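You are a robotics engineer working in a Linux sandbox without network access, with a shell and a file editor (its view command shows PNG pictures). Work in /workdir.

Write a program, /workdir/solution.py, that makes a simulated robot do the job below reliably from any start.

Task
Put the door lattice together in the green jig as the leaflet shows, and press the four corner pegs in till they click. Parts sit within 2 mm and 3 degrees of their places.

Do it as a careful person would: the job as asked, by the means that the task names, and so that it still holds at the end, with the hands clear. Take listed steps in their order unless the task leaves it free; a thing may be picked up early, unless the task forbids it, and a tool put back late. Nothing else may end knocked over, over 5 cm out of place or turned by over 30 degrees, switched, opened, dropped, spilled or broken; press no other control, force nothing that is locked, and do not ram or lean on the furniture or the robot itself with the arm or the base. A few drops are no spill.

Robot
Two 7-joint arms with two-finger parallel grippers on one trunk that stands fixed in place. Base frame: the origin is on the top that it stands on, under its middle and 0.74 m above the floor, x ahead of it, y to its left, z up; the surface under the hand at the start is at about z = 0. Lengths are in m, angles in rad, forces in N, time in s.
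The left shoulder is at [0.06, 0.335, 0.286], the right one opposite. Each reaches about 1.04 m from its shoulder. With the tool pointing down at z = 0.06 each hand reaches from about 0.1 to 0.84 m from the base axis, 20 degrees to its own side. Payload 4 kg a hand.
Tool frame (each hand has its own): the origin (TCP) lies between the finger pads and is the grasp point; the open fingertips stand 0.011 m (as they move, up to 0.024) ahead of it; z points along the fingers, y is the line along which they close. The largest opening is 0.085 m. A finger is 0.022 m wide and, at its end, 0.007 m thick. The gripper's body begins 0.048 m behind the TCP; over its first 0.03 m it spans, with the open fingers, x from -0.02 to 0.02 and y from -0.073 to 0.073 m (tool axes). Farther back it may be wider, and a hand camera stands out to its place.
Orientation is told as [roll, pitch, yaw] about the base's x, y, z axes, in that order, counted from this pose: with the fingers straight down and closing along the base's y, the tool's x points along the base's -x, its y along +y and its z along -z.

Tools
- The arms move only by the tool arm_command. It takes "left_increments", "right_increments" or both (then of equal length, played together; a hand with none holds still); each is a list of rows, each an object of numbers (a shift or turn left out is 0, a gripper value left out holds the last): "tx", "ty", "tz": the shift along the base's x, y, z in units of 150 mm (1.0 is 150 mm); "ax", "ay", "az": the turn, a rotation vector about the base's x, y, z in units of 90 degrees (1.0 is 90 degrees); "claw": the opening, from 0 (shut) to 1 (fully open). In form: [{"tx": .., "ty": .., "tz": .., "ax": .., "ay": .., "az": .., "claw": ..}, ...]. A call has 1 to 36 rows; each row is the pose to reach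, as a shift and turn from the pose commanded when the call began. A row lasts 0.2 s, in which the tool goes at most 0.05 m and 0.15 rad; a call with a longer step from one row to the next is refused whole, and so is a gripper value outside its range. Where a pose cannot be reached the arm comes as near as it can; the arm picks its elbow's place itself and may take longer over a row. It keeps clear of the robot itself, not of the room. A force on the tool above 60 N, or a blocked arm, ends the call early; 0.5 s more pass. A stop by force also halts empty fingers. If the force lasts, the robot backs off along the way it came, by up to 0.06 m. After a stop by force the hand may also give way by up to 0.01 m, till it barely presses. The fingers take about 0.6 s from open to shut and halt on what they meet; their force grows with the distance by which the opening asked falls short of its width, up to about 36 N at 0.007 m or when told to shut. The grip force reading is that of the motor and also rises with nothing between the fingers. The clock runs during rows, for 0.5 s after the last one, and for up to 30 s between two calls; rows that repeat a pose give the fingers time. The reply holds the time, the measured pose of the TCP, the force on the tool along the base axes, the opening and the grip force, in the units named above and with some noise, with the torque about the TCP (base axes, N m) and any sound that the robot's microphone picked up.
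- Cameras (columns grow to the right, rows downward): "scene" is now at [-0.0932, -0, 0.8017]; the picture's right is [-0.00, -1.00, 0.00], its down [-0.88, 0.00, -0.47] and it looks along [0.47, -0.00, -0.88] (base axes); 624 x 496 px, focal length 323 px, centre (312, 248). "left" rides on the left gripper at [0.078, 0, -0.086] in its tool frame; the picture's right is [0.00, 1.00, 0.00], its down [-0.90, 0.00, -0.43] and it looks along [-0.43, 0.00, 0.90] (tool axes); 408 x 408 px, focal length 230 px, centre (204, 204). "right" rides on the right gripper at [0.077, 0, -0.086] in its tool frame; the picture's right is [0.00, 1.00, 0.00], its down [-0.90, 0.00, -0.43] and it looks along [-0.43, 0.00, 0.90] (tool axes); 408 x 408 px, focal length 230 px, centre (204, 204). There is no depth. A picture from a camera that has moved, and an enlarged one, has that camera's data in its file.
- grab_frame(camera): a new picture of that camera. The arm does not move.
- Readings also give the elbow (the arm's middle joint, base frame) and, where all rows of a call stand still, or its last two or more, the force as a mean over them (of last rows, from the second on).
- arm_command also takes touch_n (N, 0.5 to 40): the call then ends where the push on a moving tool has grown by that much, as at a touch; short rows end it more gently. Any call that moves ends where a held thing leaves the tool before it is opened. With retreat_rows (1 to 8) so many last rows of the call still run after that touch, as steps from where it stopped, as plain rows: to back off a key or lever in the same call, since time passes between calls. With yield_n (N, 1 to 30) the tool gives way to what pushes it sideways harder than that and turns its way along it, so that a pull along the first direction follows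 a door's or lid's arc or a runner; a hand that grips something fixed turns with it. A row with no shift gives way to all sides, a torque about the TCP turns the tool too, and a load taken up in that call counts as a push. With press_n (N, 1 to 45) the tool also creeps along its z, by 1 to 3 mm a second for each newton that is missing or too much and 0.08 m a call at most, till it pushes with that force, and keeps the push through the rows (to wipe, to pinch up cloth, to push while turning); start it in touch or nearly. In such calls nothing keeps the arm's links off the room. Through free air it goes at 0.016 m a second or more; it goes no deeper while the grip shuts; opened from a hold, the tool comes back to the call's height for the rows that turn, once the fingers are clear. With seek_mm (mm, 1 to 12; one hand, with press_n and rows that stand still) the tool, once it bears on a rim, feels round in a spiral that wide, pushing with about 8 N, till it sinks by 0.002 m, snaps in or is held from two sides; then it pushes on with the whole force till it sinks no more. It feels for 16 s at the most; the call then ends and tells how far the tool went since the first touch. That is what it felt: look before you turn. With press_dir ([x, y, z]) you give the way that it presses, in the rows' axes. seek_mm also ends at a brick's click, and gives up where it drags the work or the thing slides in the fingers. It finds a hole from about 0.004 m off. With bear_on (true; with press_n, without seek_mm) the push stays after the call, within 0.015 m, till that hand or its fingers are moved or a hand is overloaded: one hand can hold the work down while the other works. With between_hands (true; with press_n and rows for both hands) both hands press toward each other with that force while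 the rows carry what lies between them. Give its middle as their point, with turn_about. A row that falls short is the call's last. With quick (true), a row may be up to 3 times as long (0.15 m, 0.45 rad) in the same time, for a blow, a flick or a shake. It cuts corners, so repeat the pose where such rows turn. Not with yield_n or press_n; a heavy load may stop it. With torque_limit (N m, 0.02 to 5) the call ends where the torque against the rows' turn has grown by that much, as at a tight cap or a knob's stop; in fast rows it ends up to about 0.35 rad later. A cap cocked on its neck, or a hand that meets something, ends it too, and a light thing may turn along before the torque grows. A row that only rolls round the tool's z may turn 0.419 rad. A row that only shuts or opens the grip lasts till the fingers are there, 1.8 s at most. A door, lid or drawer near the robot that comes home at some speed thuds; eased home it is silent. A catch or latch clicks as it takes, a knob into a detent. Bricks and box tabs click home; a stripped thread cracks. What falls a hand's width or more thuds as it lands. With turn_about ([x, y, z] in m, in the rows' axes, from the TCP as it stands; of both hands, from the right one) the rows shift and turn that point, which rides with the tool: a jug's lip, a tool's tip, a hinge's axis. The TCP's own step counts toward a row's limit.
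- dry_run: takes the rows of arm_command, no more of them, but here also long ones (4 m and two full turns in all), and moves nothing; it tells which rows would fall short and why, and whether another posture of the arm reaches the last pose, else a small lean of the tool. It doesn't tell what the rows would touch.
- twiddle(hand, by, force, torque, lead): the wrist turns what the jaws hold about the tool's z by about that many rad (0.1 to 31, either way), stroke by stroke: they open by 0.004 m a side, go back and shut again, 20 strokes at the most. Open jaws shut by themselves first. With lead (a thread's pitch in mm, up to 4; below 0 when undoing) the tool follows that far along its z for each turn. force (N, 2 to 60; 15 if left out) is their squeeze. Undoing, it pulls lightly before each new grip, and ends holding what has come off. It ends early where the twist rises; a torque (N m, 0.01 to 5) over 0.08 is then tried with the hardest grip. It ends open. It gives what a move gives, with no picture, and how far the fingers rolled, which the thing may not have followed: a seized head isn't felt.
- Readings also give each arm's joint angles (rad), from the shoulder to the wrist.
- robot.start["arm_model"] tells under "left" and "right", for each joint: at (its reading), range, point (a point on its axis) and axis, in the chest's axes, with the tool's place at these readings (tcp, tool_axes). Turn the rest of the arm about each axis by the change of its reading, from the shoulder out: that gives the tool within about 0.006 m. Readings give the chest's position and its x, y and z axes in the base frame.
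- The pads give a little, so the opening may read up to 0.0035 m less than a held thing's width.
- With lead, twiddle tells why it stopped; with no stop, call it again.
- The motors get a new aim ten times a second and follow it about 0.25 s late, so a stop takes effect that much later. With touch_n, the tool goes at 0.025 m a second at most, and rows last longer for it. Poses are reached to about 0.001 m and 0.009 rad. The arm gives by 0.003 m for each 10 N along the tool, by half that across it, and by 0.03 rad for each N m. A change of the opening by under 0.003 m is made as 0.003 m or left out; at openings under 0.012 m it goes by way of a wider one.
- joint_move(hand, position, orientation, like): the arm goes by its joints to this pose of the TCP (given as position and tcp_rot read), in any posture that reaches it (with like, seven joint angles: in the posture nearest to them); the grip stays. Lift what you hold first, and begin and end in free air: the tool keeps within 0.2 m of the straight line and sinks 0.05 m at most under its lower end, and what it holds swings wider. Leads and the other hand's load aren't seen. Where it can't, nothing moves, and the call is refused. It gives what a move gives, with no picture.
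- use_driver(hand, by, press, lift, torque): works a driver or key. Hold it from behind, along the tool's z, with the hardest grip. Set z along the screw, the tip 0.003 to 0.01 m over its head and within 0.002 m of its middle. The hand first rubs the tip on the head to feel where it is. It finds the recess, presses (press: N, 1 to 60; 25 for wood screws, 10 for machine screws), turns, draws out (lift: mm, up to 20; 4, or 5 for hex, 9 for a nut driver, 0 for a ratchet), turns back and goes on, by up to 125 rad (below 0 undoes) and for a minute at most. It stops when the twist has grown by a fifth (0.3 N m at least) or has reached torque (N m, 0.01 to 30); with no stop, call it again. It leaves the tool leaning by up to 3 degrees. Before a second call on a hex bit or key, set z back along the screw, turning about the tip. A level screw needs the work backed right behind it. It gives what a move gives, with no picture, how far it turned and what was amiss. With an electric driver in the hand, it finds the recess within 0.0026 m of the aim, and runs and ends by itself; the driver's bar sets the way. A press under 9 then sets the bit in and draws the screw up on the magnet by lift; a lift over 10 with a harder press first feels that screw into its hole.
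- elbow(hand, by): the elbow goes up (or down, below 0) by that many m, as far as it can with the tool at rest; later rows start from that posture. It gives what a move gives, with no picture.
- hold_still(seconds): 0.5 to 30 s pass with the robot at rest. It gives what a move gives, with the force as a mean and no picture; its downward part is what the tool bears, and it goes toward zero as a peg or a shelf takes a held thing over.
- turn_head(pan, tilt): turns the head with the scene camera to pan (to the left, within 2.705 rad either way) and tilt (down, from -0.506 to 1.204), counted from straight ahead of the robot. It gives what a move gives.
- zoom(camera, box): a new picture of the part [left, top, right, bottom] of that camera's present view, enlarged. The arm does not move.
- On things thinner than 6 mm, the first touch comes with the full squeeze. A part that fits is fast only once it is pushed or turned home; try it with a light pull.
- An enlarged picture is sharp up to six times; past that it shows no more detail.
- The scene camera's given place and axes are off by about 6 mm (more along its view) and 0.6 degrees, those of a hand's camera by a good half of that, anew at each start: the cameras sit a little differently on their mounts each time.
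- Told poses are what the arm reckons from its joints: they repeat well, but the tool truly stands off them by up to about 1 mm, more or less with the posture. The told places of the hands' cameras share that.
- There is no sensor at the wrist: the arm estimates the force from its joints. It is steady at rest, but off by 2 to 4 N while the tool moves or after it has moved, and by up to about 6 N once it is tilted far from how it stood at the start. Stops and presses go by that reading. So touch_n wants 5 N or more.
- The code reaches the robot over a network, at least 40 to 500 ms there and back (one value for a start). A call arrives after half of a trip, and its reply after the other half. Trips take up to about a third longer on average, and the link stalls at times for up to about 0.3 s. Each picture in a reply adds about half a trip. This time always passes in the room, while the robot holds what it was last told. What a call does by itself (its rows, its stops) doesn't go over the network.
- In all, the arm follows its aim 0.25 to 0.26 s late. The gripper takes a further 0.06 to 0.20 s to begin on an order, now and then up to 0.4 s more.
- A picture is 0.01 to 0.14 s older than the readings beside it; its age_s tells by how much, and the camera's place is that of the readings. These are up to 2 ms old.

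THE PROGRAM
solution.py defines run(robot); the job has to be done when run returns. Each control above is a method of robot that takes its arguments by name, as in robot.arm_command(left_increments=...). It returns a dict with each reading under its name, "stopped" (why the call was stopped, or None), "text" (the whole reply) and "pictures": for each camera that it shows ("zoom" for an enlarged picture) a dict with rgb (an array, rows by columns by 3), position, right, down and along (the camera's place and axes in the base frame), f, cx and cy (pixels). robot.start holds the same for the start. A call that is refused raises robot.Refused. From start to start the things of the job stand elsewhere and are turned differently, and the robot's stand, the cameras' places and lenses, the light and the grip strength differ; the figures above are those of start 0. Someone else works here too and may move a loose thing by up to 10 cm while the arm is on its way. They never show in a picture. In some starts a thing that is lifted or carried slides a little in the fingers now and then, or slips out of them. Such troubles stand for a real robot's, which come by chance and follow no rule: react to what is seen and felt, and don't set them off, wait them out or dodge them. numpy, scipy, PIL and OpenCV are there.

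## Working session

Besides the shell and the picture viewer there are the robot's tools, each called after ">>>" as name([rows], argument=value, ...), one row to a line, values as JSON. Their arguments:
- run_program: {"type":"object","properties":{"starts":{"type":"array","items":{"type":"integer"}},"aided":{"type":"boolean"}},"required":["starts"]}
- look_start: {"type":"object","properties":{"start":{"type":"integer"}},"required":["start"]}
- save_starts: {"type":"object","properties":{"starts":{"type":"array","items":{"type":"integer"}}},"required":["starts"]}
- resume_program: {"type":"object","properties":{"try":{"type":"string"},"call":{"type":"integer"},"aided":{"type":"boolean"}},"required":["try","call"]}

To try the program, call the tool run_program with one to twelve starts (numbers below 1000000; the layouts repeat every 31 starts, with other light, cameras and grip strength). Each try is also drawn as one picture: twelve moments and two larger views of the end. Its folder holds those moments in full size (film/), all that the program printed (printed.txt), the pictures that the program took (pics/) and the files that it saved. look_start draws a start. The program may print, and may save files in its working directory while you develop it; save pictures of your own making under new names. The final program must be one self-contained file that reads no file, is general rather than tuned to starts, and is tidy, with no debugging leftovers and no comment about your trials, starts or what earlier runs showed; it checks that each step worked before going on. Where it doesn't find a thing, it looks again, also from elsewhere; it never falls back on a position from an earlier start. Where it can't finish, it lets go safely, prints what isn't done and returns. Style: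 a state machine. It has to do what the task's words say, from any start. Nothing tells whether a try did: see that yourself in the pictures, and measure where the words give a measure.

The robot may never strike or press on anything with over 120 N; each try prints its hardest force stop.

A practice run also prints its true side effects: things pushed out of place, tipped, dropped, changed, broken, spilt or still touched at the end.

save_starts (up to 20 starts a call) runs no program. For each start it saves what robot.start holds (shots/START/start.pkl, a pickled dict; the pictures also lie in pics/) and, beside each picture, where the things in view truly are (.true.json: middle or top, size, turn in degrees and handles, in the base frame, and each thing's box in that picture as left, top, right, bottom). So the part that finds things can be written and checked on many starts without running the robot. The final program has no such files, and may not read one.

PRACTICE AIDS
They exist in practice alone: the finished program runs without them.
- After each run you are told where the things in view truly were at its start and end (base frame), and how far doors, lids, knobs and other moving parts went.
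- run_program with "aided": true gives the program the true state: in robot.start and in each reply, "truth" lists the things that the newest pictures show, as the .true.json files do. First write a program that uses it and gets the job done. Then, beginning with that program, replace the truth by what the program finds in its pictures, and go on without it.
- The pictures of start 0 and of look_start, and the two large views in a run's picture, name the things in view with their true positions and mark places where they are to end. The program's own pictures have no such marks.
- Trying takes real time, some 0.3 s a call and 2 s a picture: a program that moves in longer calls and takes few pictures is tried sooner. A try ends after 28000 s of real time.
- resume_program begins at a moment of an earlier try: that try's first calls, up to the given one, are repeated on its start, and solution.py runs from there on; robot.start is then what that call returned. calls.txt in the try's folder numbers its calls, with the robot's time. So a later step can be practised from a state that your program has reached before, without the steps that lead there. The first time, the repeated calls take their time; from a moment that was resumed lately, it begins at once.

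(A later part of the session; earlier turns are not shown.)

```bash
cd /workdir && ls && wc -l src/*.py && cat src/g_plan.py
```

```text
build.py
dev.py
e1.py
ed.py
lib.py
o1.txt
o2.txt
o3.txt
old
pics
replay.py
rp.py
runs
sheet.py
shots
solution.py
src
start0
t1.py
t10.py
t11.py
t12.py
t13.py
t14.py
t15.py
t16.py
t17.py
t18.py
t19.py
t2.py
t20.py
t21.py
t22.py
t23.py
t24.py
t25.py
t26.py
t27.py
t28.py
t29.py
t3.py
t30.py
t31.py
t32.py
t33.py
t34.py
t35.py
t36.py
t37.py
t38.py
t39.py
t4.py
t40.py
t41.py
t42.py
t43.py
t44.py
t45.py
t5.py
t6.py
t7.py
t8.py
t9.py
   155 src/a_geom.py
   173 src/b_shapes.py
   253 src/c_vision.py
   376 src/d_detect.py
   318 src/e_arm.py
   122 src/f_bench.py
   270 src/g_plan.py
   640 src/h_job.py
    59 src/z_dev.py
  2366 total


# ---------------------------------------------------------------- planning

FINGER_HALF = 11 * MM
RELEASE = 5 * MM
PASSING_PLAY = 16 * MM
PEG_START = 8 * MM
SHAFT_WIDTH = 6 * MM
# Ways to open round a thing: the play beside it and the least room to other things, in mm, and what that costs.
OPENINGS = ((6, 3, 0), (4, 3, 0.2), (3, 3, 0.5), (3, 2, 1.2), (2.5, 1, 2.5), (2, -0.5, 5))
# Ways to hold a peg: the hand's tilt in degrees, how far the peg is off the pads' middle in mm, and what that costs.
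TILTS_ON_END = ((0, 4, 0), (-15, 4, 0), (50, -7, 2))
TILTS_ACROSS = ((-22.5, 0, 0), (-19, 0, 0.3), (-26, 0, 0.3), (0, 0, 0), (15, 0, 0.3), (60, -6, 0.2), (0, 7, 1),
                (0, -7, 1), (30, -4, 1.4), (45, -6, 1.4), (-38, 6, 1.4))
TILTS_END_TO_END = ((0, 0, 1.5), (0, 7, 2), (0, -7, 2), (24, -6, 2.4), (-24, 6, 2.4), (-38, 6, 2.7), (45, -6, 2.7),
                    (60, -6, 3))


@dataclass
class Grasp:
    """A tool pose on a thing, the thing's width between the fingers, and how awkward the grasp is."""
    tool: np.ndarray
    width: float
    cost: float


@dataclass
class Errand:
    """An arm takes a thing with a grasp, for a place in the jig or, with None, for somewhere else."""
    arm: Arm
    thing: Thing
    grasp: Grasp
    opening: float
    room: float
    cost: float
    place: Thing = None


def pinch(point, yaw, tilt, width, room, aside=0.0):
    """The tool pose that holds a point between the pads, aside of their middle, and reaches room below it."""
    depth = (room - FINGER_HALF * abs(math.sin(tilt)) - aside * math.sin(tilt)) / math.cos(tilt)
    return stance(point, yaw, tilt) @ pose((-aside, 0, depth - tip_reach(width)))


def bar_grasps(bar, up=None):
    """Grasps across a bar, from the face that is up. The shallow ones stay above the jig's plate beside it."""
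    up = bar.upward if up is None else up
    width, height = (np.ptp(bar.corners @ axis) for axis in (np.cross(up, bar.pose[:3, 0]), up))
    holds = [(tilt * DEG, 6 * MM, min(7 * MM, height - 8 * MM), abs(tilt) / 30) for tilt in (0, 15, -15, 30, -25)]
    for axis in (bar.pose[:3, 0], -bar.pose[:3, 0]):
        frame = pose(bar.middle)
        frame[:3, :3] = np.stack([axis, np.cross(up, axis), up], axis=1)
        for offset in np.arange(-96, 97, 6) * MM:
            if abs(offset) < bar.body.high[0] - 0.03:
                for tilt, below_top, room, cost in holds + [(0, 2.5 * MM, 2.2 * MM, 2.0)]:
                    tool = pinch((-offset, 0, height / 2 - below_top), 0, tilt, width, room)
                    yield Grasp(frame @ tool, width, (offset / 0.07) ** 2 + cost)


def peg_grasps(peg):
    """Grasps across a peg's head, across its shaft, and from end to end. Steep ones reach in under the shoulders."""
    head, axis = carry(peg.pose, (0, 0, PEG_HEAD / 2 * MM)), peg.pose[:3, 2]
    width, length = 2 * PEG_RADIUS * MM, (PEG_HEAD + PEG_SHAFT) * MM
    room = head[2] - peg.corners[:, 2].min() - 0.8 * MM
    if peg.on_end:
        for yaw, (tilt, aside, cost) in itertools.product(np.arange(0, 360, 30) * DEG, TILTS_ON_END):
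            yield Grasp(pinch(head, yaw, tilt * DEG, width, min(room, 5 * MM), aside * MM), width, cost)
            if axis[2] < 0:
                shaft = carry(peg.pose, (0, 0, -0.01))
                yield Grasp(pinch(shaft, yaw, tilt * DEG, SHAFT_WIDTH, 7 * MM), SHAFT_WIDTH, 1.0 + cost)
        return
    for yaw in math.atan2(-axis[1], -axis[0]) + np.array([0, math.pi]):
        for tilt, aside, cost in TILTS_ACROSS:
            yield Grasp(pinch(head, yaw, tilt * DEG, width, room, aside * MM), width, cost)
        shaft = carry(peg.pose, (0, 0, -FINGER_HALF - 2 * MM))
        yield Grasp(pinch(shaft, yaw, 0, SHAFT_WIDTH, room), SHAFT_WIDTH, 1.2)
        for (tilt, aside, cost), askew in itertools.product(TILTS_END_TO_END, (0, 12, -12, 24, -24)):
            tool = pinch(peg.spine().mean(axis=0), yaw + (90 + askew) * DEG, tilt * DEG, length, room, aside * MM)
            yield Grasp(tool, length, cost + abs(askew) / 30)


def hand_room(tool, gap, things):
    """The least distance from the hand to the things and to the table, which the fingers may touch."""
    points = gripper_points(round(gap / MM))
    placed = carry(tool, points)
    return min(clearance(placed, things), (placed[:, 2] + 8 * MM * (points[:, 2] > -0.04)).min())


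def best_goal(arm, start, held, gap, goals, things, limit=math.inf):
    """Of the goals for a held thing, the easiest one at which the hand has room to let go: (cost, goal or None)."""
    twist, tools = arm.posture(start)[3], [(goal @ inverse(held.pose), goal) for goal in goals]
    options = [(arm.effort(tool) + 0.05 * abs(arm.posture(tool)[3] - twist), tool, goal)
               for tool, goal in tools if tool[2, 2] < -0.2]
    for cost, tool, goal in sorted(options, key=lambda option: option[0]):
        if cost < limit and hand_room(tool, gap + RELEASE, things) > (0.3 if held.kind == "peg" else 1.5) * MM:
            return cost, goal
    return math.inf, None


def room_to_take(bench, thing, tool, opening):
    """The room that the open hand has round a loose thing. The fingers may touch what the thing lies on."""
    above_plate = thing.corners[:, 2].min() > (PLATE_TOP - 1.5) * MM
    others = [other for other in bench.everything if other is not thing and not (above_plate and other.kind == "plate")]
    return hand_room(tool, opening, others)


def drawback(arm, bar, grasp):
    """The cost of a hold from which the camera sees the bar's ends badly, or which has been tried in vain."""
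    ends = sorted(bar.spine(4 * MM, 2), key=lambda end: end @ grasp.tool[:3, 0])
    far, near = arm.sees(grasp.tool, ends, grasp.width)
    repeats = sum(math.dist(bar.held_by(grasp.tool).middle, earlier) < 0.02 for earlier in arm.holds)
    return (0.0 if near else 0.6 if far else math.inf) + 0.7 * repeats


def best_errand(bench, arms, thing, goals, place=None, limit=math.inf):
    """The easiest way, cheaper than the limit, to bring a loose thing to one of the goals, or None."""
    others, best = [other for other in bench.everything if other is not thing], None
    for grasp in sorted((peg_grasps if thing.kind == "peg" else bar_grasps)(thing), key=lambda grasp: grasp.cost):
        for arm in arms:
            cost = grasp.cost + (arm.effort(grasp.tool) if grasp.cost < limit else 0)
            if cost < limit and place and thing.kind in BARS:
                cost += drawback(arm, thing, grasp)
            for play, room, extra in OPENINGS:
                opening = grasp.width + 2 * play * MM
                if cost + extra < limit and room_to_take(bench, thing, grasp.tool, opening) > room * MM:
                    held = thing.held_by(grasp.tool)
                    more, goal = best_goal(arm, grasp.tool, held, grasp.width, goals, others, limit - cost - extra)
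                    if goal is not None:
                        limit = cost + extra + more
                        best = Errand(arm, thing, grasp, opening, room * MM, limit, place)
                    break
    return best


def goals_in_jig(place):
    """The poses, in the jig, at which a part may be let go of for a place."""
    if place.kind == "peg":
        start = shifted(place.pose, UP * (PEG_SHAFT * MM - PEG_START))
        return [start @ flat(0, 0, 0, yaw) for yaw in np.arange(0, 360, 10) * DEG]
    return [place.pose @ flat(0, 0, 0, yaw) for yaw in (0, math.pi)]


def right_way_up(thing, place):
    return thing.kind == "peg" or thing.pose[2, 2] * place.pose[2, 2] > 0.7


def errand_into(bench, arms, thing, places, limit=math.inf):
    """The easiest way to put a loose thing straight into one of the places, or None."""
    best = None
    for place in places:
        if thing.kind == place.kind and right_way_up(thing, place):
            goals = [bench.jig @ goal for goal in goals_in_jig(place)]
            best = best_errand(bench, arms, thing, goals, place, best.cost if best else limit) or best
    return best


def free_poses(bench, thing, lying):
    """Poses for a thing on free spots of the table, on both sides of the jig, turned in steps from the pose given."""
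    lying = flat(0, 0, 0, -heading(lying)) @ shifted(lying, -lying[:3, 3] * [1, 1, 0])
    others, goals = [other for other in bench.everything if other is not thing], []
    spots = [(x, y) for x in np.arange(0.19, 0.52, 0.03) for y in np.arange(-0.54, 0.55, 0.02) + bench.jig[1, 3]]
    homes = [bench.jig[:2, 3] + [0.03, side * 0.22] for side in (1, -1)]
    if thing.kind == "peg":
        homes += [(0.3, 0.3), (0.3, -0.3)]
    for room in (0.05, 0.035, 0.025):
        for home, yaw in itertools.product(homes, np.arange(0, 360, 45) * DEG):
            nearest = sorted(spots, key=lambda spot: math.dist(spot, home))[:220]
            laid = (Thing(thing.kind, flat(*spot, 0, yaw) @ lying) for spot in nearest)
            goals += itertools.islice((part.pose for part in laid if clearance(part.spine(), others, 0.06) > room), 1)
        if len(goals) >= 8:
            break
    return goals


def goals_on_table(bench, thing):
    """Free poses on the table for a thing that keeps its side up; a peg on end leans over."""
    if thing.kind != "peg":
        return free_poses(bench, thing, laid_flat(thing).pose)
    lean = (62 if thing.pose[2, 2] > 0 else 242) if thing.on_end else 90
    return free_poses(bench, thing, resting("peg", 0, 0, 0, (0, lean * DEG, 0)).pose)


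def handy_goals(bench, arms, thing, places):
    """Those free poses on the table from which a thing can easily go on into one of the places."""
    rest = copy.copy(bench)
    rest.loose = [other for other in bench.loose if other is not thing]
    return [goal for goal in goals_on_table(bench, thing)
            if errand_into(rest, arms, laid_flat(Thing(thing.kind, goal)), places, 2.0)]


def facing(arm):
    """The direction, half up and half to an arm's side, from which its hand comes when a bar is passed over."""
    return unit(np.array([0, arm.side, 1.0]))


def goals_to_pass(bench, giver, bar, place):
    """Poses in the air at which a bar shows the other hand a face that is nearer to the one that belongs up."""
    level = laid_flat(bar)
    roll = math.atan2(level.pose[2, 1], level.pose[2, 2])
    height = max(thing.corners[:, 2].max() for thing in bench.built + bench.loose) + 0.06
    goals = []
    for x, side, yaw in itertools.product((0.41, 0.38), (1, -1), (0, math.pi)):
        aslant = pose((x, bench.jig[1, 3] + side * 0.23, height), (-giver.side * 45 * DEG, 0, 0))
        goal = aslant @ flat(0, 0, 0, yaw) @ pose(turn=(roll, 0, 0))
        nearer = place.pose[2, 2] * goal[:3, 2] @ facing(giver.rig.other(giver)) > -0.5
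        if nearer and clearance(Thing(bar.kind, goal).spine(), bench.walls) > 0.018:
            goals.append(goal)
    return goals


def grasp_to_take_over(taker, bar, giver_tool, walls):
    """The easiest grasp on a bar that the other hand holds out, or None."""
    up = max((sign * axis for axis in bar.pose[:3, 1:3].T for sign in (1, -1)), key=lambda axis: axis @ facing(taker))
    things = walls + [Thing("hand", giver_tool)]
    grasps = [(grasp.cost + taker.strain(grasp.tool), grasp) for grasp in bar_grasps(bar, up)]
    return next((grasp for cost, grasp in sorted(grasps, key=lambda pair: pair[0])
                 if cost < math.inf and hand_room(grasp.tool, grasp.width + PASSING_PLAY, things) > 0.012), None)


def route(arm, goal, bench):
    """Poses that take the hand and what it holds up, over the work and down to the goal, clear of the walls."""
    shape = gripper_points(round(arm.gap / MM))
    shape = np.vstack([shape[::3]] + ([arm.held.corners, arm.held.spine()] if arm.held else []))
    floor = max(thing.corners[:, 2].max() for thing in bench.built + bench.loose) + 0.02
    start, walls = arm.tool, bench.walls + arm.rig.other(arm).outfit
    need = min(0.015, *(clearance(carry(T, shape), walls) - 3 * MM for T in (start, goal)))

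    def raised(T, extra):
        return shifted(T, UP * max(0.0, floor + extra - carry(T, shape)[:, 2].min()))

    def at(spot, T):
        return shifted(T, [*(spot[:2] - T[:2, 3]), 0])

    def upright(T):
        return stance(T[:3, 3], angles_of(T)[0])

    hubs = [bench.jig[:3, 3] + [0, arm.side * y, 0] for y in (0.0, -0.1, 0.15)] + [np.array([0.42, arm.side * 0.1, 0])]
    for extra, first, last in itertools.product((0, 0.05, 0.12), ([], [upright(start)]), ([], [upright(goal)])):
        near, far = (first or [start])[0], (last or [goal])[0]
        by_hubs = [[at(hub, near), at(hub, far)] for hub in hubs]
        for vias in [[], [at(goal[:3, 3], near)], [at(start[:3, 3], far)]] + by_hubs:
            keys = [raised(T, extra) for T in (start, *first, *vias, *last, goal)]
            poses = [T for a, b in zip(keys, keys[1:]) for T in arm.swing(a, b, 0.035)]
            easy = [arm.strain(T) < math.inf for T in poses]
            if not easy[-1] or easy != sorted(easy):
                continue
            points = np.vstack([carry(T, shape) for T in poses])
            if points[:, 2].min() > floor - 0.012 and clearance(points, walls) > need:
                up = straight(start, keys[0], 0.025) if keys[0][2, 3] > start[2, 3] + MM else []
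                down = straight(keys[-1], goal, 0.025) if keys[-1][2, 3] > goal[2, 3] + MM else []
                return up + poses + down + [goal]
    return None


def vantages(arm, points, offsets, yaw, walls):
    """Tool poses, best first, from which the camera sees the points, standing about one of the offsets from them."""
    middle, options = np.mean(points, axis=0), []
    for turn in (0, 30, -30, 60, -60, 90, -90, 135, -135, 180):
        back = -flat(0, 0, 0, yaw + turn * DEG)[:3, 0]
        for tilt in (10, 25, -10):
            tool = stance((0, 0, 0), yaw + turn * DEG, tilt * DEG)
            for far in (1.0, 1.3):
                for offset in offsets:
                    eye = middle + far * (offset + back * offset[2] * math.tan((17 - tilt) * DEG))
                    T = shifted(tool, eye - tool[:3, :3] @ arm.mount[:3, 3])
                    options.append((arm.strain(T) + abs(turn) / 60 + abs(tilt - 10) / 60 + 2 * (far - 1), T))
    for cost, tool in sorted(options, key=lambda option: option[0]):
        if cost < math.inf and arm.sees(tool, points, FULL_GAP).all() and hand_room(tool, FULL_GAP, walls) > 0.015:
            yield tool
```

```bash
cd /workdir && cat src/h_job.py | head -520
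```

```text
# ---------------------------------------------------------------- the job

MOST_TRIES = 30
HEAD_POSES = ((0.0, 1.086), (0.0, 0.9), (0.35, 1.0), (-0.35, 1.0))
CALIBRATION_POSES = ((200, 0, 0.1, 0.22), (110, 20, 0.12, 0.2), (20, 0, -0.06, 0.22), (60, 0, -0.08, 0.12))
SEARCH_SPOTS = [np.array([x, side * y, 0])
                for x, y in ((0.2, 0.5), (0.2, 0.75), (0.42, 0.45), (0.42, 0.7), (0.5, 0.15), (0.2, 0.17), (0.02, 0.6))
                for side in (-1, 1)]


class Job:
    """The state machine: each state is a method that returns the next one. It begins at prepare and ends at finish."""

    def __init__(self, robot):
        self.rig = Rig(robot)
        self.arm, self.bench, self.setup = self.rig.arms[0], None, self.prepare
        self.errand = self.deliver = self.place = self.goal = self.gripped = self.due = None
        self.first_views, self.confirmed, self.suspects, self.searches = [], [], [], None
        self.laid, self.missed = [], []
        self.tries = self.presses = self.inspections = 0

    def run(self):
        # A picture or a plan that cannot be worked out is a setback like any other.
        setbacks = (Trouble, self.rig.robot.Refused, ValueError, IndexError, cv2.error)
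        state = self.prepare
        state = load_state(self) or state  #DEV
        while state != self.finish:
            log('STATE', state.__name__, 't %.0f' % self.rig.readings['t'], 'tries', self.tries)  #DEV
            try:
                state = state()
            except setbacks as trouble:
                print(f"Setback: {trouble}")
                log('TROUBLE', trouble, '' if isinstance(trouble, Trouble) else __import__('traceback').format_exc())  #DEV
                self.suspects += getattr(trouble, "spots", [])
                self.tries += 1
                state = self.recover if self.tries <= MOST_TRIES else self.finish
        self.finish()

    # -- moves and looks

    def park(self, arm):
        if apart(arm.tool, arm.parking) > 0.02:
            self.travel(arm, arm.parking, FULL_GAP, alone=False)
            if abs(arm.read("joint angles")[2]) > 0.3:
                arm.repose(arm.parking)

    def travel(self, arm, goal, gap=None, alone=True):
        """Take a hand to a pose in free air; if it is to work alone, the other one is parked first."""
        if alone:
            self.park(self.rig.other(arm))
        poses = route(arm, goal, self.bench)
        dev_drop(self, arm, poses)  #DEV
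        stopped = arm.play(poses, gap) if poses else "no way leads there"
        log('   travel', arm.name, goal[:3, 3] * 1000, angles_of(goal) / DEG, len(poses or []), 'miss %.1f' % (apart(arm.tool, goal) * 1000), stopped)  #DEV
        if stopped or apart(arm.tool, goal) > 4 * MM:
            arm.mishaps.append(goal)
            raise Trouble(f"the {arm.name} hand did not get to its pose ({stopped or 'out of reach'})")

    def look(self, points, offsets, yaw, first=None):
        """A picture of the points by a hand that can see them all, as a list that is empty if neither can."""
        first = first or self.arm
        for arm in (first, self.rig.other(first)):
            for tool in itertools.islice(vantages(arm, points, offsets, yaw, self.bench.walls), 6):
                self.park(self.rig.other(arm))
                if route(arm, tool, self.bench):
                    self.travel(arm, tool, FULL_GAP)
                    arm.straighten()
                    return [arm.view()]
        return []

    def look_at_patch(self, spot, half, offsets):
        arm = max(self.rig.arms, key=lambda arm: arm.side * spot[1])
        patch = [(spot[0] + dx, spot[1] + dy, 0) for dx in (-half, half) for dy in (-half, half)]
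        return self.look(patch, np.array(offsets), arm.side * 150 * DEG, arm)

    def sight_lattice(self, points, across):
        """Views of points of the lattice from two sides, each with the jig's pose in it."""
        yaw = angles_of(self.arm.tool)[0]
        views = [view for side in (1, -1) for view in self.look(points, [0.2 * UP + side * 0.11 * across], yaw)]
        return self.bench.sightings(views)

    def gauge(self, place):
        """How far the part of a place is off sideways and how far it stands proud, seen close by from two sides."""
        part = place.seen_from(self.bench.jig)
        if part.kind == "peg":
            return self.bench.measure(place, self.sight_lattice(self.tops(place), self.bench.jig[:3, 0]))
        return self.bench.measure(place, self.sight_lattice(part.spine(0.01), np.cross(UP, part.pose[:3, 0])))

    def tool_goal(self, lift=0.0):
        return shifted(self.bench.jig @ self.goal @ inverse(self.arm.held.pose), UP * lift)

    def bring(self, goals, lift=0.0):
        """Take the held thing to that much above the easiest goal to which a way leads. Returns that goal, or None."""
        arm = self.arm
        self.park(self.rig.other(arm))
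        for _ in range(8):
            _, goal = best_goal(arm, arm.tool, arm.held, arm.gap, goals, self.bench.everything)
            if goal is None:
                break
            tool = shifted(goal @ inverse(arm.held.pose), UP * lift)
            if route(arm, tool, self.bench):
                self.travel(arm, tool)
                return goal
            log('   no way', tool[:3, 3] * 1000, angles_of(tool) / DEG)  #DEV
            arm.mishaps.append(shifted(tool, -UP * lift))
            goals = [other for other in goals if other is not goal]
        return None

    def peg_has_turned(self, view, limit=0.06):
        """Whether the held peg has turned in the fingers beyond the limit; it is then taken to sit as it is seen."""
        arm, head, leeway = self.arm, pose((0, 0, PEG_HEAD / 2 * MM)), ([1.5 * MM, MM, 2 * MM, 0.01, 0.1, 0], 5 * MM)
        start = arm.load[0].pose
        peg, _ = refine(arm.load[0], [view], self.bench.built, *leeway)
        log('   turned', (turn_of(inverse(start) @ peg.pose), peg.quality))  #DEV
        if peg.quality > 0.6 and abs(turn_of(inverse(start) @ peg.pose)[1]) < limit:
            return False
        guesses = [Thing("peg", start @ head @ pose(turn=(0, k / 4, 0)) @ inverse(head)) for k in range(-4, 5)]
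        peg = likeliest(guesses, [view], self.bench.built, *leeway)
        arm.held = peg.seen_from(inverse(arm.tool)) if peg else arm.held
        return True

    def measure_held(self, view):
        """Fit the held part to a view from its hand. False if it has slid too far to go on with."""
        arm, start = self.arm, self.gripped
        if start.kind == "peg" and self.peg_has_turned(view):
            return False
        into = inverse(view.eye) @ arm.tool

        def fit_from(part, spread, reaches):
            sight = Sight(view, part.body, lambda values: into @ moved(part.pose, values), self.bench.built)
            return fit([sight], spread, reaches)

        free = fit_from(start, [4 * MM, 1.5 * MM, 3 * MM, 0.01, 0.06, 0.015], (8 * MM, 4 * MM, 2 * MM, MM))
        spread = ([MM, 1.5 * MM, MM, 0.01, 0.04, 0.01] if start.kind == "peg"
                  else [4 * MM, 1.5 * MM, 0.4 * MM, 0.005, 0.005, 0.015])
        result = fit_from(start, spread, (6 * MM, 3 * MM, 1.5 * MM, 0.8 * MM))
        log('   free', free.values * 1000, free.doubt * 1000, '%.2f' % free.support, free.count)  #DEV
        log('   held', result.values * 1000, result.doubt * 1000, '%.2f' % result.support, result.count)  #DEV
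        # Close over parts of its own colour the fit can be misled, so an earlier one stands while it suits better.
        if arm.held is not start and fit_from(arm.held, [FIXED] * 6, [0.8 * MM]).support > max(result.support, 0.8):
            log('   kept')  #DEV
            return True
        slid = abs(free.values[2]) > 4 * MM or abs(free.values[4]) > (0.15 if start.kind == "peg" else 0.06)
        arm.held = Thing(start.kind, moved(start.pose, free.values if slid else result.values))
        show(view, arm.load, 'held')  #DEV
        return not slid and result.support > 0.6 and result.doubt[0] < 1.5 * MM

    def on_top(self, point):
        """Choose the hand that can best set its shut fingertips, or their lower edge, on a point. Returns its pose."""
        options = []
        for arm, turn, tilt in itertools.product(self.rig.arms, range(-150, 181, 30), (0, 14, -14, 25, -25)):
            tool = pinch(point, angles_of(arm.tool)[0] + turn * DEG, tilt * DEG, 0, 0, -np.sign(tilt) * FINGER_HALF)
            cost = arm.effort(tool) + abs(turn) / 200 + abs(tilt) / 15 + 0.7 * (arm is not self.arm)
            options.append((cost, arm, tool))
        _, self.arm, tool = min(options, key=lambda option: option[0])
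        return tool

    def tops(self, place):
        """The points at which a part that is in its place can be pressed."""
        part = place.seen_from(self.bench.jig)
        if part.kind == "peg":
            return [part.middle + UP * PEG_HEAD * MM]
        return part.spine(-0.044, 2) + UP * HEIGHT / 2 * MM

    def press_down(self, place, forces):
        """Press a part with the shut fingertips, with one force after the other, and once more after a click."""
        clicks = self.rig.clicks
        for point in self.tops(place):
            tool, arm = self.on_top(point), self.arm
            through = shifted(tool, -0.03 * UP)
            self.travel(arm, shifted(tool, UP * 0.02), 0.0)
            for force in forces:
                if self.rig.clicks == clicks:
                    arm.lower(through, force, 0.003)
                    log('   press', force, (arm.tool[:3, 3] - tool[:3, 3]) * 1000, arm.read('contact_force'), self.rig.clicks)  #DEV
            if self.rig.clicks > clicks:
                arm.lower(through, 28, 0.003)
                log('   seated', (arm.tool[:3, 3] - tool[:3, 3]) * 1000, arm.read('contact_force'), self.rig.clicks)  #DEV
            arm.line(tool @ pose((0, 0, -0.045)))

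    def ease_in(self):
        """Lower the held bar into its place. Returns how far it stays above."""
        arm = self.arm
        for sway in (0.8 * MM, 1.4 * MM, 2 * MM, 0):
            above = arm.lower(self.tool_goal(-3 * MM), 12) - 3 * MM
            log('   seat', above * 1000, (arm.tool[:3, 3] - self.tool_goal()[:3, 3]) * 1000, arm.read('contact_force'), arm.read('wrist_torque'))  #DEV
            if above < 1.5 * MM or not sway:
                return above
            # The bar rides on a chamfer: circle with a light push till it slips in.
            arm.play([shifted(self.tool_goal(above - 4 * MM), sway * flat(0, 0, 0, turn)[:3, 0])
                      for turn in np.arange(12) * 60 * DEG] + [self.tool_goal(above - 2 * MM)])

    def accept(self):
        """Count the place as filled. The state that checks it stays due till the part has passed or failed."""
        self.bench.filled.append(self.place)
        self.due, self.presses = self.press_peg if self.place.kind == "peg" else self.check, 0

    def leave(self):
        """Let go of the part in its place, and go on to check it."""
        self.arm.let_go(self.arm.gap + RELEASE)
        self.accept()
        self.arm.rise(0.04)
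        return self.due

    def reject(self):
        """Count the place of the part last put in as empty again."""
        self.bench.filled.remove(self.place)
        self.due = None

    def succeed(self):
        self.tries, self.searches, self.due, self.laid = 0, None, None, []
        for arm in self.rig.arms:
            arm.mishaps, arm.holds = [], []
        return self.choose

    # -- states: getting to know the table

    def prepare(self):
        """Clear the head's view, turn it to the jig, and find the jig and the leaflet."""
        for arm in self.rig.arms:
            arm.repose(arm.parking)
        for pan, tilt in HEAD_POSES:
            self.rig.call("turn_head", pan=pan, tilt=tilt)
            glance = [self.rig.view("scene", self.rig.camera)]
            learn_table_colour(glance)
            if (jig := find_jig(glance)) is None:
                continue
            self.rig.call("turn_head", pan=math.atan2(jig[1, 3], 0.7), tilt=tilt)
            self.first_views = self.rig.scene_views(jig)
            learn_table_colour(self.first_views)
            jig = find_jig(self.first_views)
            leaflet = jig is not None and find_leaflet(self.first_views, jig)
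            if leaflet:
                self.bench, self.setup = Bench(jig, self.rig.posts + [leaflet]), self.calibrate
                return self.calibrate
        raise Trouble("the jig and the leaflet were not found")

    def calibrate(self):
        """Learn from the jig how each camera sits on its mount."""
        bench = self.bench
        for arm in self.rig.arms:
            self.park(self.rig.other(arm))
            views = []
            for yaw, tilt, aside, height in CALIBRATION_POSES:
                tool = stance(bench.jig[:3, 3] + [0, arm.side * aside, height], arm.side * yaw * DEG, tilt * DEG)
                nearer = (shifted(tool, [0, arm.side * by, 0]) for by in (0, 0.08, 0.16))
                if (tool := next((T for T in nearer if route(arm, T, bench)), None)) is not None:
                    self.travel(arm, tool, FULL_GAP)
                    views.append(arm.view())
            if len(views) < 2:
                raise Trouble(f"the {arm.name} hand cannot get over the jig")
            learn_table_colour(views)
            jig, result = calibrate(views, bench.jig)
            log('   calib', jig[:3, 3] * 1000, '%.4f' % heading(jig), result.values[:6] * 1000, result.doubt * 1000, result.support)  #DEV
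            if result.support < 0.5:
                raise Trouble(f"the {arm.name} camera does not show the jig clearly")
            bench.calibrated = bench.jig = jig
        calibrate(self.first_views, bench.jig, hold_jig=True)
        bench.update(self.first_views)
        log('   loose', *map(desc, bench.loose))  #DEV
        self.setup = None
        return self.choose

    def survey(self):
        """Look over the whole table from the head."""
        for arm in self.rig.arms:
            self.park(arm)
        views = self.rig.scene_views(self.bench.jig)
        self.bench.update(views)
        self.confirmed = []
        log('   loose', *map(desc, self.bench.loose))  #DEV
        for view in views: show(view, self.bench.loose, 'survey')  #DEV
        return self.choose

    def search(self):
        """A part is missing: look from the head, then with the hands at one patch of the table after the other."""
        if self.searches is None:
            spots = [spot for spot in SEARCH_SPOTS if in_area(spot, self.bench.built)]
            self.searches = [(spot, False) for spot in spots]
            self.searches += [(spot, True) for spot in [self.bench.jig[:3, 3]] + spots]
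            return self.survey
        if not self.searches:
            print(f"No {NAMES[self.bench.open_places()[0].kind]} was found that can be taken.")
            return self.finish
        spot, from_all_sides = self.searches.pop(0)
        if from_all_sides:
            self.suspects.append(spot)
            return self.comb
        views = self.look_at_patch(spot, 0.1, [(0.05, 0, 0.3), (0.15, 0, 0.3)])
        self.confirmed = self.bench.update(views) if views else []
        log('   seen', *map(desc, self.confirmed))  #DEV
        for view in views: show(view, self.bench.loose, 'search')  #DEV
        return self.choose

    def comb(self):
        """Look from four sides at a spot where a part may lie astray, or may have got into its place after all."""
        bench, spot = self.bench, self.suspects[0]
        views = [view for dx, dy in ((1, 0), (0, 1), (-1, 0), (0, -1))
                 for view in self.look_at_patch(spot, 0.11, [(0.1 * dx, 0.11 * dy, 0.27)])]
        self.suspects.pop(0)
        if self.place in bench.open_places() and math.dist(self.place.seen_from(bench.jig).middle[:2], spot[:2]) < 0.1:
            aside, proud = bench.measure(self.place, bench.sightings(views))
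            if aside < 2 * MM and proud < (14 if self.place.kind == "peg" else 1.5) * MM:
                self.suspects.clear()
                self.accept()
                return self.due
        if len(views) > 1:
            bench.jig = bench.calibrated
            bench.track(views)
            self.confirmed = find_astray(views, spot, bench.everything)
            bench.loose += self.confirmed
            log('   astray', spot * 1000, len(views), *map(desc, self.confirmed))  #DEV
            for view in views: show(view, bench.loose, 'comb')  #DEV
            elsewhere = [other for other in self.suspects if math.dist(other[:2], spot[:2]) > 0.08]
            self.suspects = [] if self.confirmed else elsewhere
        return self.choose

    # -- states: fetching a part

    def ways_to_fetch(self, parts, places):
        """Errands, each with the state after the grip, that bring a part in: straight, or by way of the table."""
        bench, arms = self.bench, self.rig.arms
        ways = [(errand, self.carry) for thing in parts if (errand := errand_into(bench, arms, thing, places))]
        if not any(errand.cost < 3 for errand, _ in ways):
            for thing in parts:
                errand = best_errand(bench, arms, thing, handy_goals(bench, arms, thing, places))
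                if not errand and thing.kind == "peg":
                    errand = best_errand(bench, arms, thing, goals_on_table(bench, thing))
                if errand:
                    errand.cost += 2.5
                    ways.append((errand, self.lay_down))
        return ways

    def ways_to_turn(self, bars, place):
        """Errands that turn a bar which has the wrong side up by passing it from hand to hand."""
        ways = []
        for bar, arm in itertools.product(bars, self.rig.arms):
            if not right_way_up(bar, place):
                if errand := best_errand(self.bench, [arm], bar, goals_to_pass(self.bench, arm, bar, place)):
                    errand.cost += 4 * abs(bar.pose[2, 2])
                    ways.append((errand, self.hand_over))
        return ways

    def choose(self):
        """Pick the next part, the hand and the grasp. Whatever lies astray is dealt with first."""
        save_state(self)  #DEV
        bench, strays = self.bench, self.bench.strays
        bench.jig = bench.calibrated
        places = [place for k, place in enumerate(bench.open_places()) if k == 0 or place.kind == "peg"]
        if self.tries > MOST_TRIES:
            return self.finish
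        if self.suspects:
            return self.comb
        if strays:
            ways = self.ways_to_fetch(strays, places) if len(strays) == 1 else []
            if not ways and (errand := best_errand(bench, self.rig.arms, strays[0], goals_on_table(bench, strays[0]))):
                ways = [(errand, self.lay_down)]
        elif places:
            parts = [thing for thing in bench.loose if thing.kind == places[0].kind]
            ways = self.ways_to_fetch(parts, places)
            if not ways and (len(parts) >= bench.wanted.count(places[0].kind) or self.searches == []):
                ways = self.ways_to_turn(parts, places[0])
        else:
            return self.inspect
        if not ways:
            return self.open_up if strays else self.search
        self.errand, self.deliver = min(ways, key=lambda way: way[0].cost - (way[0].thing in self.confirmed))
        self.arm, self.place = self.errand.arm, self.errand.place
        log('   errand', self.arm.name, desc(self.errand.thing), self.deliver.__name__, self.place and self.place.middle * 1000, 'cost %.2f open %.0f' % (self.errand.cost, self.errand.opening * 1000), angles_of(self.errand.grasp.tool) / DEG, (inverse(self.errand.grasp.tool) @ self.errand.thing.pose)[:3, 3] * 1000)  #DEV
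        return self.take if self.errand.thing in self.confirmed else self.approach

    def open_up(self):
        """The fingers have no room round a stray: have a lattice bar beside it taken out, or leave it be."""
        bench, stray = self.bench, self.bench.strays[0]
        bars, bare = [place for place in bench.filled if place in bench.steps[3] + bench.steps[4]], copy.copy(bench)
        bare.filled = [place for place in bench.filled if place not in bars]
        if bars and best_errand(bare, self.rig.arms, stray, goals_on_table(bench, stray)):
            bars.sort(key=lambda bar: clearance(stray.corners, [bar.seen_from(bench.jig)], 1.0))
            bar = min(bars, key=lambda bar: bar.kind == "pale")
            bench.filled.remove(bar)
            bench.loose.append(bar.seen_from(bench.jig))
        else:
            print(f"A {NAMES[stray.kind]} lies where it cannot be taken.")
            bench.loose.remove(stray)
            bench.walls.append(stray)
        return self.choose

    def approach(self):
        """Look at the chosen part and its neighbours, a bar from its side."""
        self.tries += 1
        thing = self.errand.thing
        aside = np.cross(UP, thing.pose[:3, 0]) * 0.1 if thing.kind in BARS else flat(0, 0, 0, self.tries)[:3, 0] * 0.02
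        height = UP * (0.24 + 0.03 * (self.tries % 3))
        views = self.look(thing.spine(0.015), [height + aside, height - aside], angles_of(self.errand.grasp.tool)[0])
        self.confirmed = self.bench.update(views) if views else [thing]
        if thing.aloft and not any(other.aloft for other in self.confirmed):
            self.suspects.append(thing.middle)
        log('   seen', *map(desc, self.confirmed))  #DEV
        for view in views: show(view, self.bench.loose, 'approach')  #DEV
        return self.choose

    def take(self):
        """Look once more from just above the part, go down round it and grip it."""
        arm, errand, thing, self.confirmed = self.arm, self.errand, self.errand.thing, []
        others = [other for other in self.bench.everything if other is not thing]
        up = thing.upward if thing.kind in BARS else UP
        self.travel(arm, shifted(errand.grasp.tool, up * 0.03), errand.opening)
        view = arm.view(thing.corners)
        fresh, result = follow(thing, [view], others)
        log('   pre', result.values * 1000, result.doubt * 1000, '%.2f' % result.support, result.count)  #DEV
        show(view, [fresh], 'take')  #DEV
        if result.support > 0.6 and (not self.place or result.doubt[:2].max() < 1.5 * MM):
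            tool = fresh.pose @ inverse(thing.pose) @ errand.grasp.tool
            if room_to_take(self.bench, thing, tool, errand.opening) < errand.room - 0.7 * MM:
                thing.pose, self.confirmed = fresh.pose, [thing]
                self.tries += 1
                return self.choose
            arm.settle(shifted(tool, up * 0.018), 0.5 * MM)
            above = arm.lower(tool, 10)
            log('   down', above * 1000, apart(arm.tool, tool) * 1000, arm.read('contact_force'))  #DEV
            if above < 2 * MM and arm.take(fresh, errand.grasp.width, errand.opening):
                self.bench.loose.remove(thing)
                self.gripped = arm.held
                return self.deliver
            for either in self.rig.arms:
                either.mishaps.append(tool)
            arm.rise(0.04)
        elif self.tries > 2:
            arm.mishaps.append(errand.grasp.tool)
        if thing.aloft:
            self.bench.loose.remove(thing)
            raise Trouble(f"a {NAMES[thing.kind]} does not lie as it seemed to", [thing.middle])
        return self.approach

    def hand_over(self):
        """Hold the bar out aslant, and have the other hand take it by its other two faces."""
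        bench, giver, taker = self.bench, self.arm, self.rig.other(self.arm)
        if self.bring(goals_to_pass(bench, giver, giver.upright_load, bench.open_places()[0])) is None:
            return self.lay_down
        grasp = grasp_to_take_over(taker, giver.load[0], giver.tool, bench.everything)
        if grasp is None:
            return self.lay_down
        opening = grasp.width + PASSING_PLAY
        self.travel(taker, grasp.tool @ pose((0, 0, -0.05)), opening, alone=False)
        view = taker.view()
        spread = [5 * MM, 2 * MM, 2 * MM, 0.01, 0.04, 0.04]
        bar, result = refine(giver.load[0], [view], giver.outfit[:1], spread, 9 * MM)
        log('   pass', result.values * 1000, result.doubt * 1000, '%.2f' % result.support, result.count)  #DEV
        show(view, [bar], 'pass')  #DEV
        tool = bar.pose @ inverse(giver.load[0].pose) @ grasp.tool
        if result.support > 0.5 and not taker.line(tool, 0.008, touch_n=12) and taker.take(bar, grasp.width, opening):
            giver.let_go(giver.gap + PASSING_PLAY)
            giver.back_off(0.06)
            self.arm = taker
        else:
            taker.back_off(0.06)
        return self.lay_down

    def lay_down(self):
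        """Lay the held part on a free spot of the table, to take it afresh from there."""
        arm, bench, thing = self.arm, self.bench, self.arm.upright_load
        goal = self.bring(handy_goals(bench, self.rig.arms, thing, bench.open_places()), 0.03)
        if goal is None:
            untried = [goal for goal in goals_on_table(bench, thing)
                       if goal[0, 3] > 0.27 and all(apart(goal, earlier) > 0.03 for earlier in self.laid)]
            goal = self.bring(untried, 0.03)
        if goal is None:
            as_held = shifted(thing.pose, UP * (5 * MM - thing.corners[:, 2].min()))
            goal = self.bring(free_poses(bench, thing, as_held), 0.03)
        if goal is None:
            raise Trouble("there is no free spot on the table")
        self.laid.append(goal)
        above = arm.lower(shifted(goal @ inverse(arm.held.pose), -4 * MM * UP), 7)
        log('   laid', above * 1000, arm.read('contact_force'))  #DEV
        bench.loose.append(laid_flat(Thing(thing.kind, goal)))
        arm.let_go(arm.gap + 2 * RELEASE)
        arm.rise(0.04)
        if above > 0.012:
            self.suspects.append(goal[:3, 3])
        return self.choose

    # -- states: putting a part in

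    def carry(self):
        """Bring the part high over its place, and see how it and the jig stand to the hand's camera."""
        arm, bench, place = self.arm, self.bench, self.place
        goal = self.bring([bench.jig @ goal for goal in goals_in_jig(place)], 0.065 if place.kind in BARS else 0.045)
        if goal is None:
            return self.lay_down
        self.goal = inverse(bench.jig) @ goal
        view = arm.view() if place.kind in BARS else self.view_of_hole()
        if not self.measure_held(view):
            return self.lay_down
        bench.locate_jig(view, arm.load, mark=bench.stile_under(place) if place.kind == "peg" else None)
        return self.seat if place.kind in BARS else self.insert

    def seat(self):
        """Aim from just above the place, lower the bar into its notches and let go. Aim afresh if it is held up."""
        arm = self.arm
        if hand_room(self.tool_goal(), arm.gap + RELEASE, self.bench.built) < MM:
            return self.lay_down
        for doubt in (0.25, 1.0):
            arm.settle(self.tool_goal(0.026), MM)
            view = arm.view()
            if not self.measure_held(view):
                return self.lay_down
            self.bench.locate_jig(view, arm.load, doubt)
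            arm.settle(self.tool_goal(0.022))
            if self.ease_in() < 4 * MM:
                return self.leave()
        arm.rise(0.04)
        raise Trouble(f"a {NAMES[self.place.kind]} does not go into its place", [arm.load[0].middle])

    def check(self):
        """See from both sides that the bar lies flush in its place; press it down if it stands proud."""
        place, placed = self.place, self.place.seen_from(self.bench.jig)
        aside, proud = self.gauge(place)
        if aside < 2.5 * MM and proud < (2.2 if self.presses else 1.5) * MM:
```

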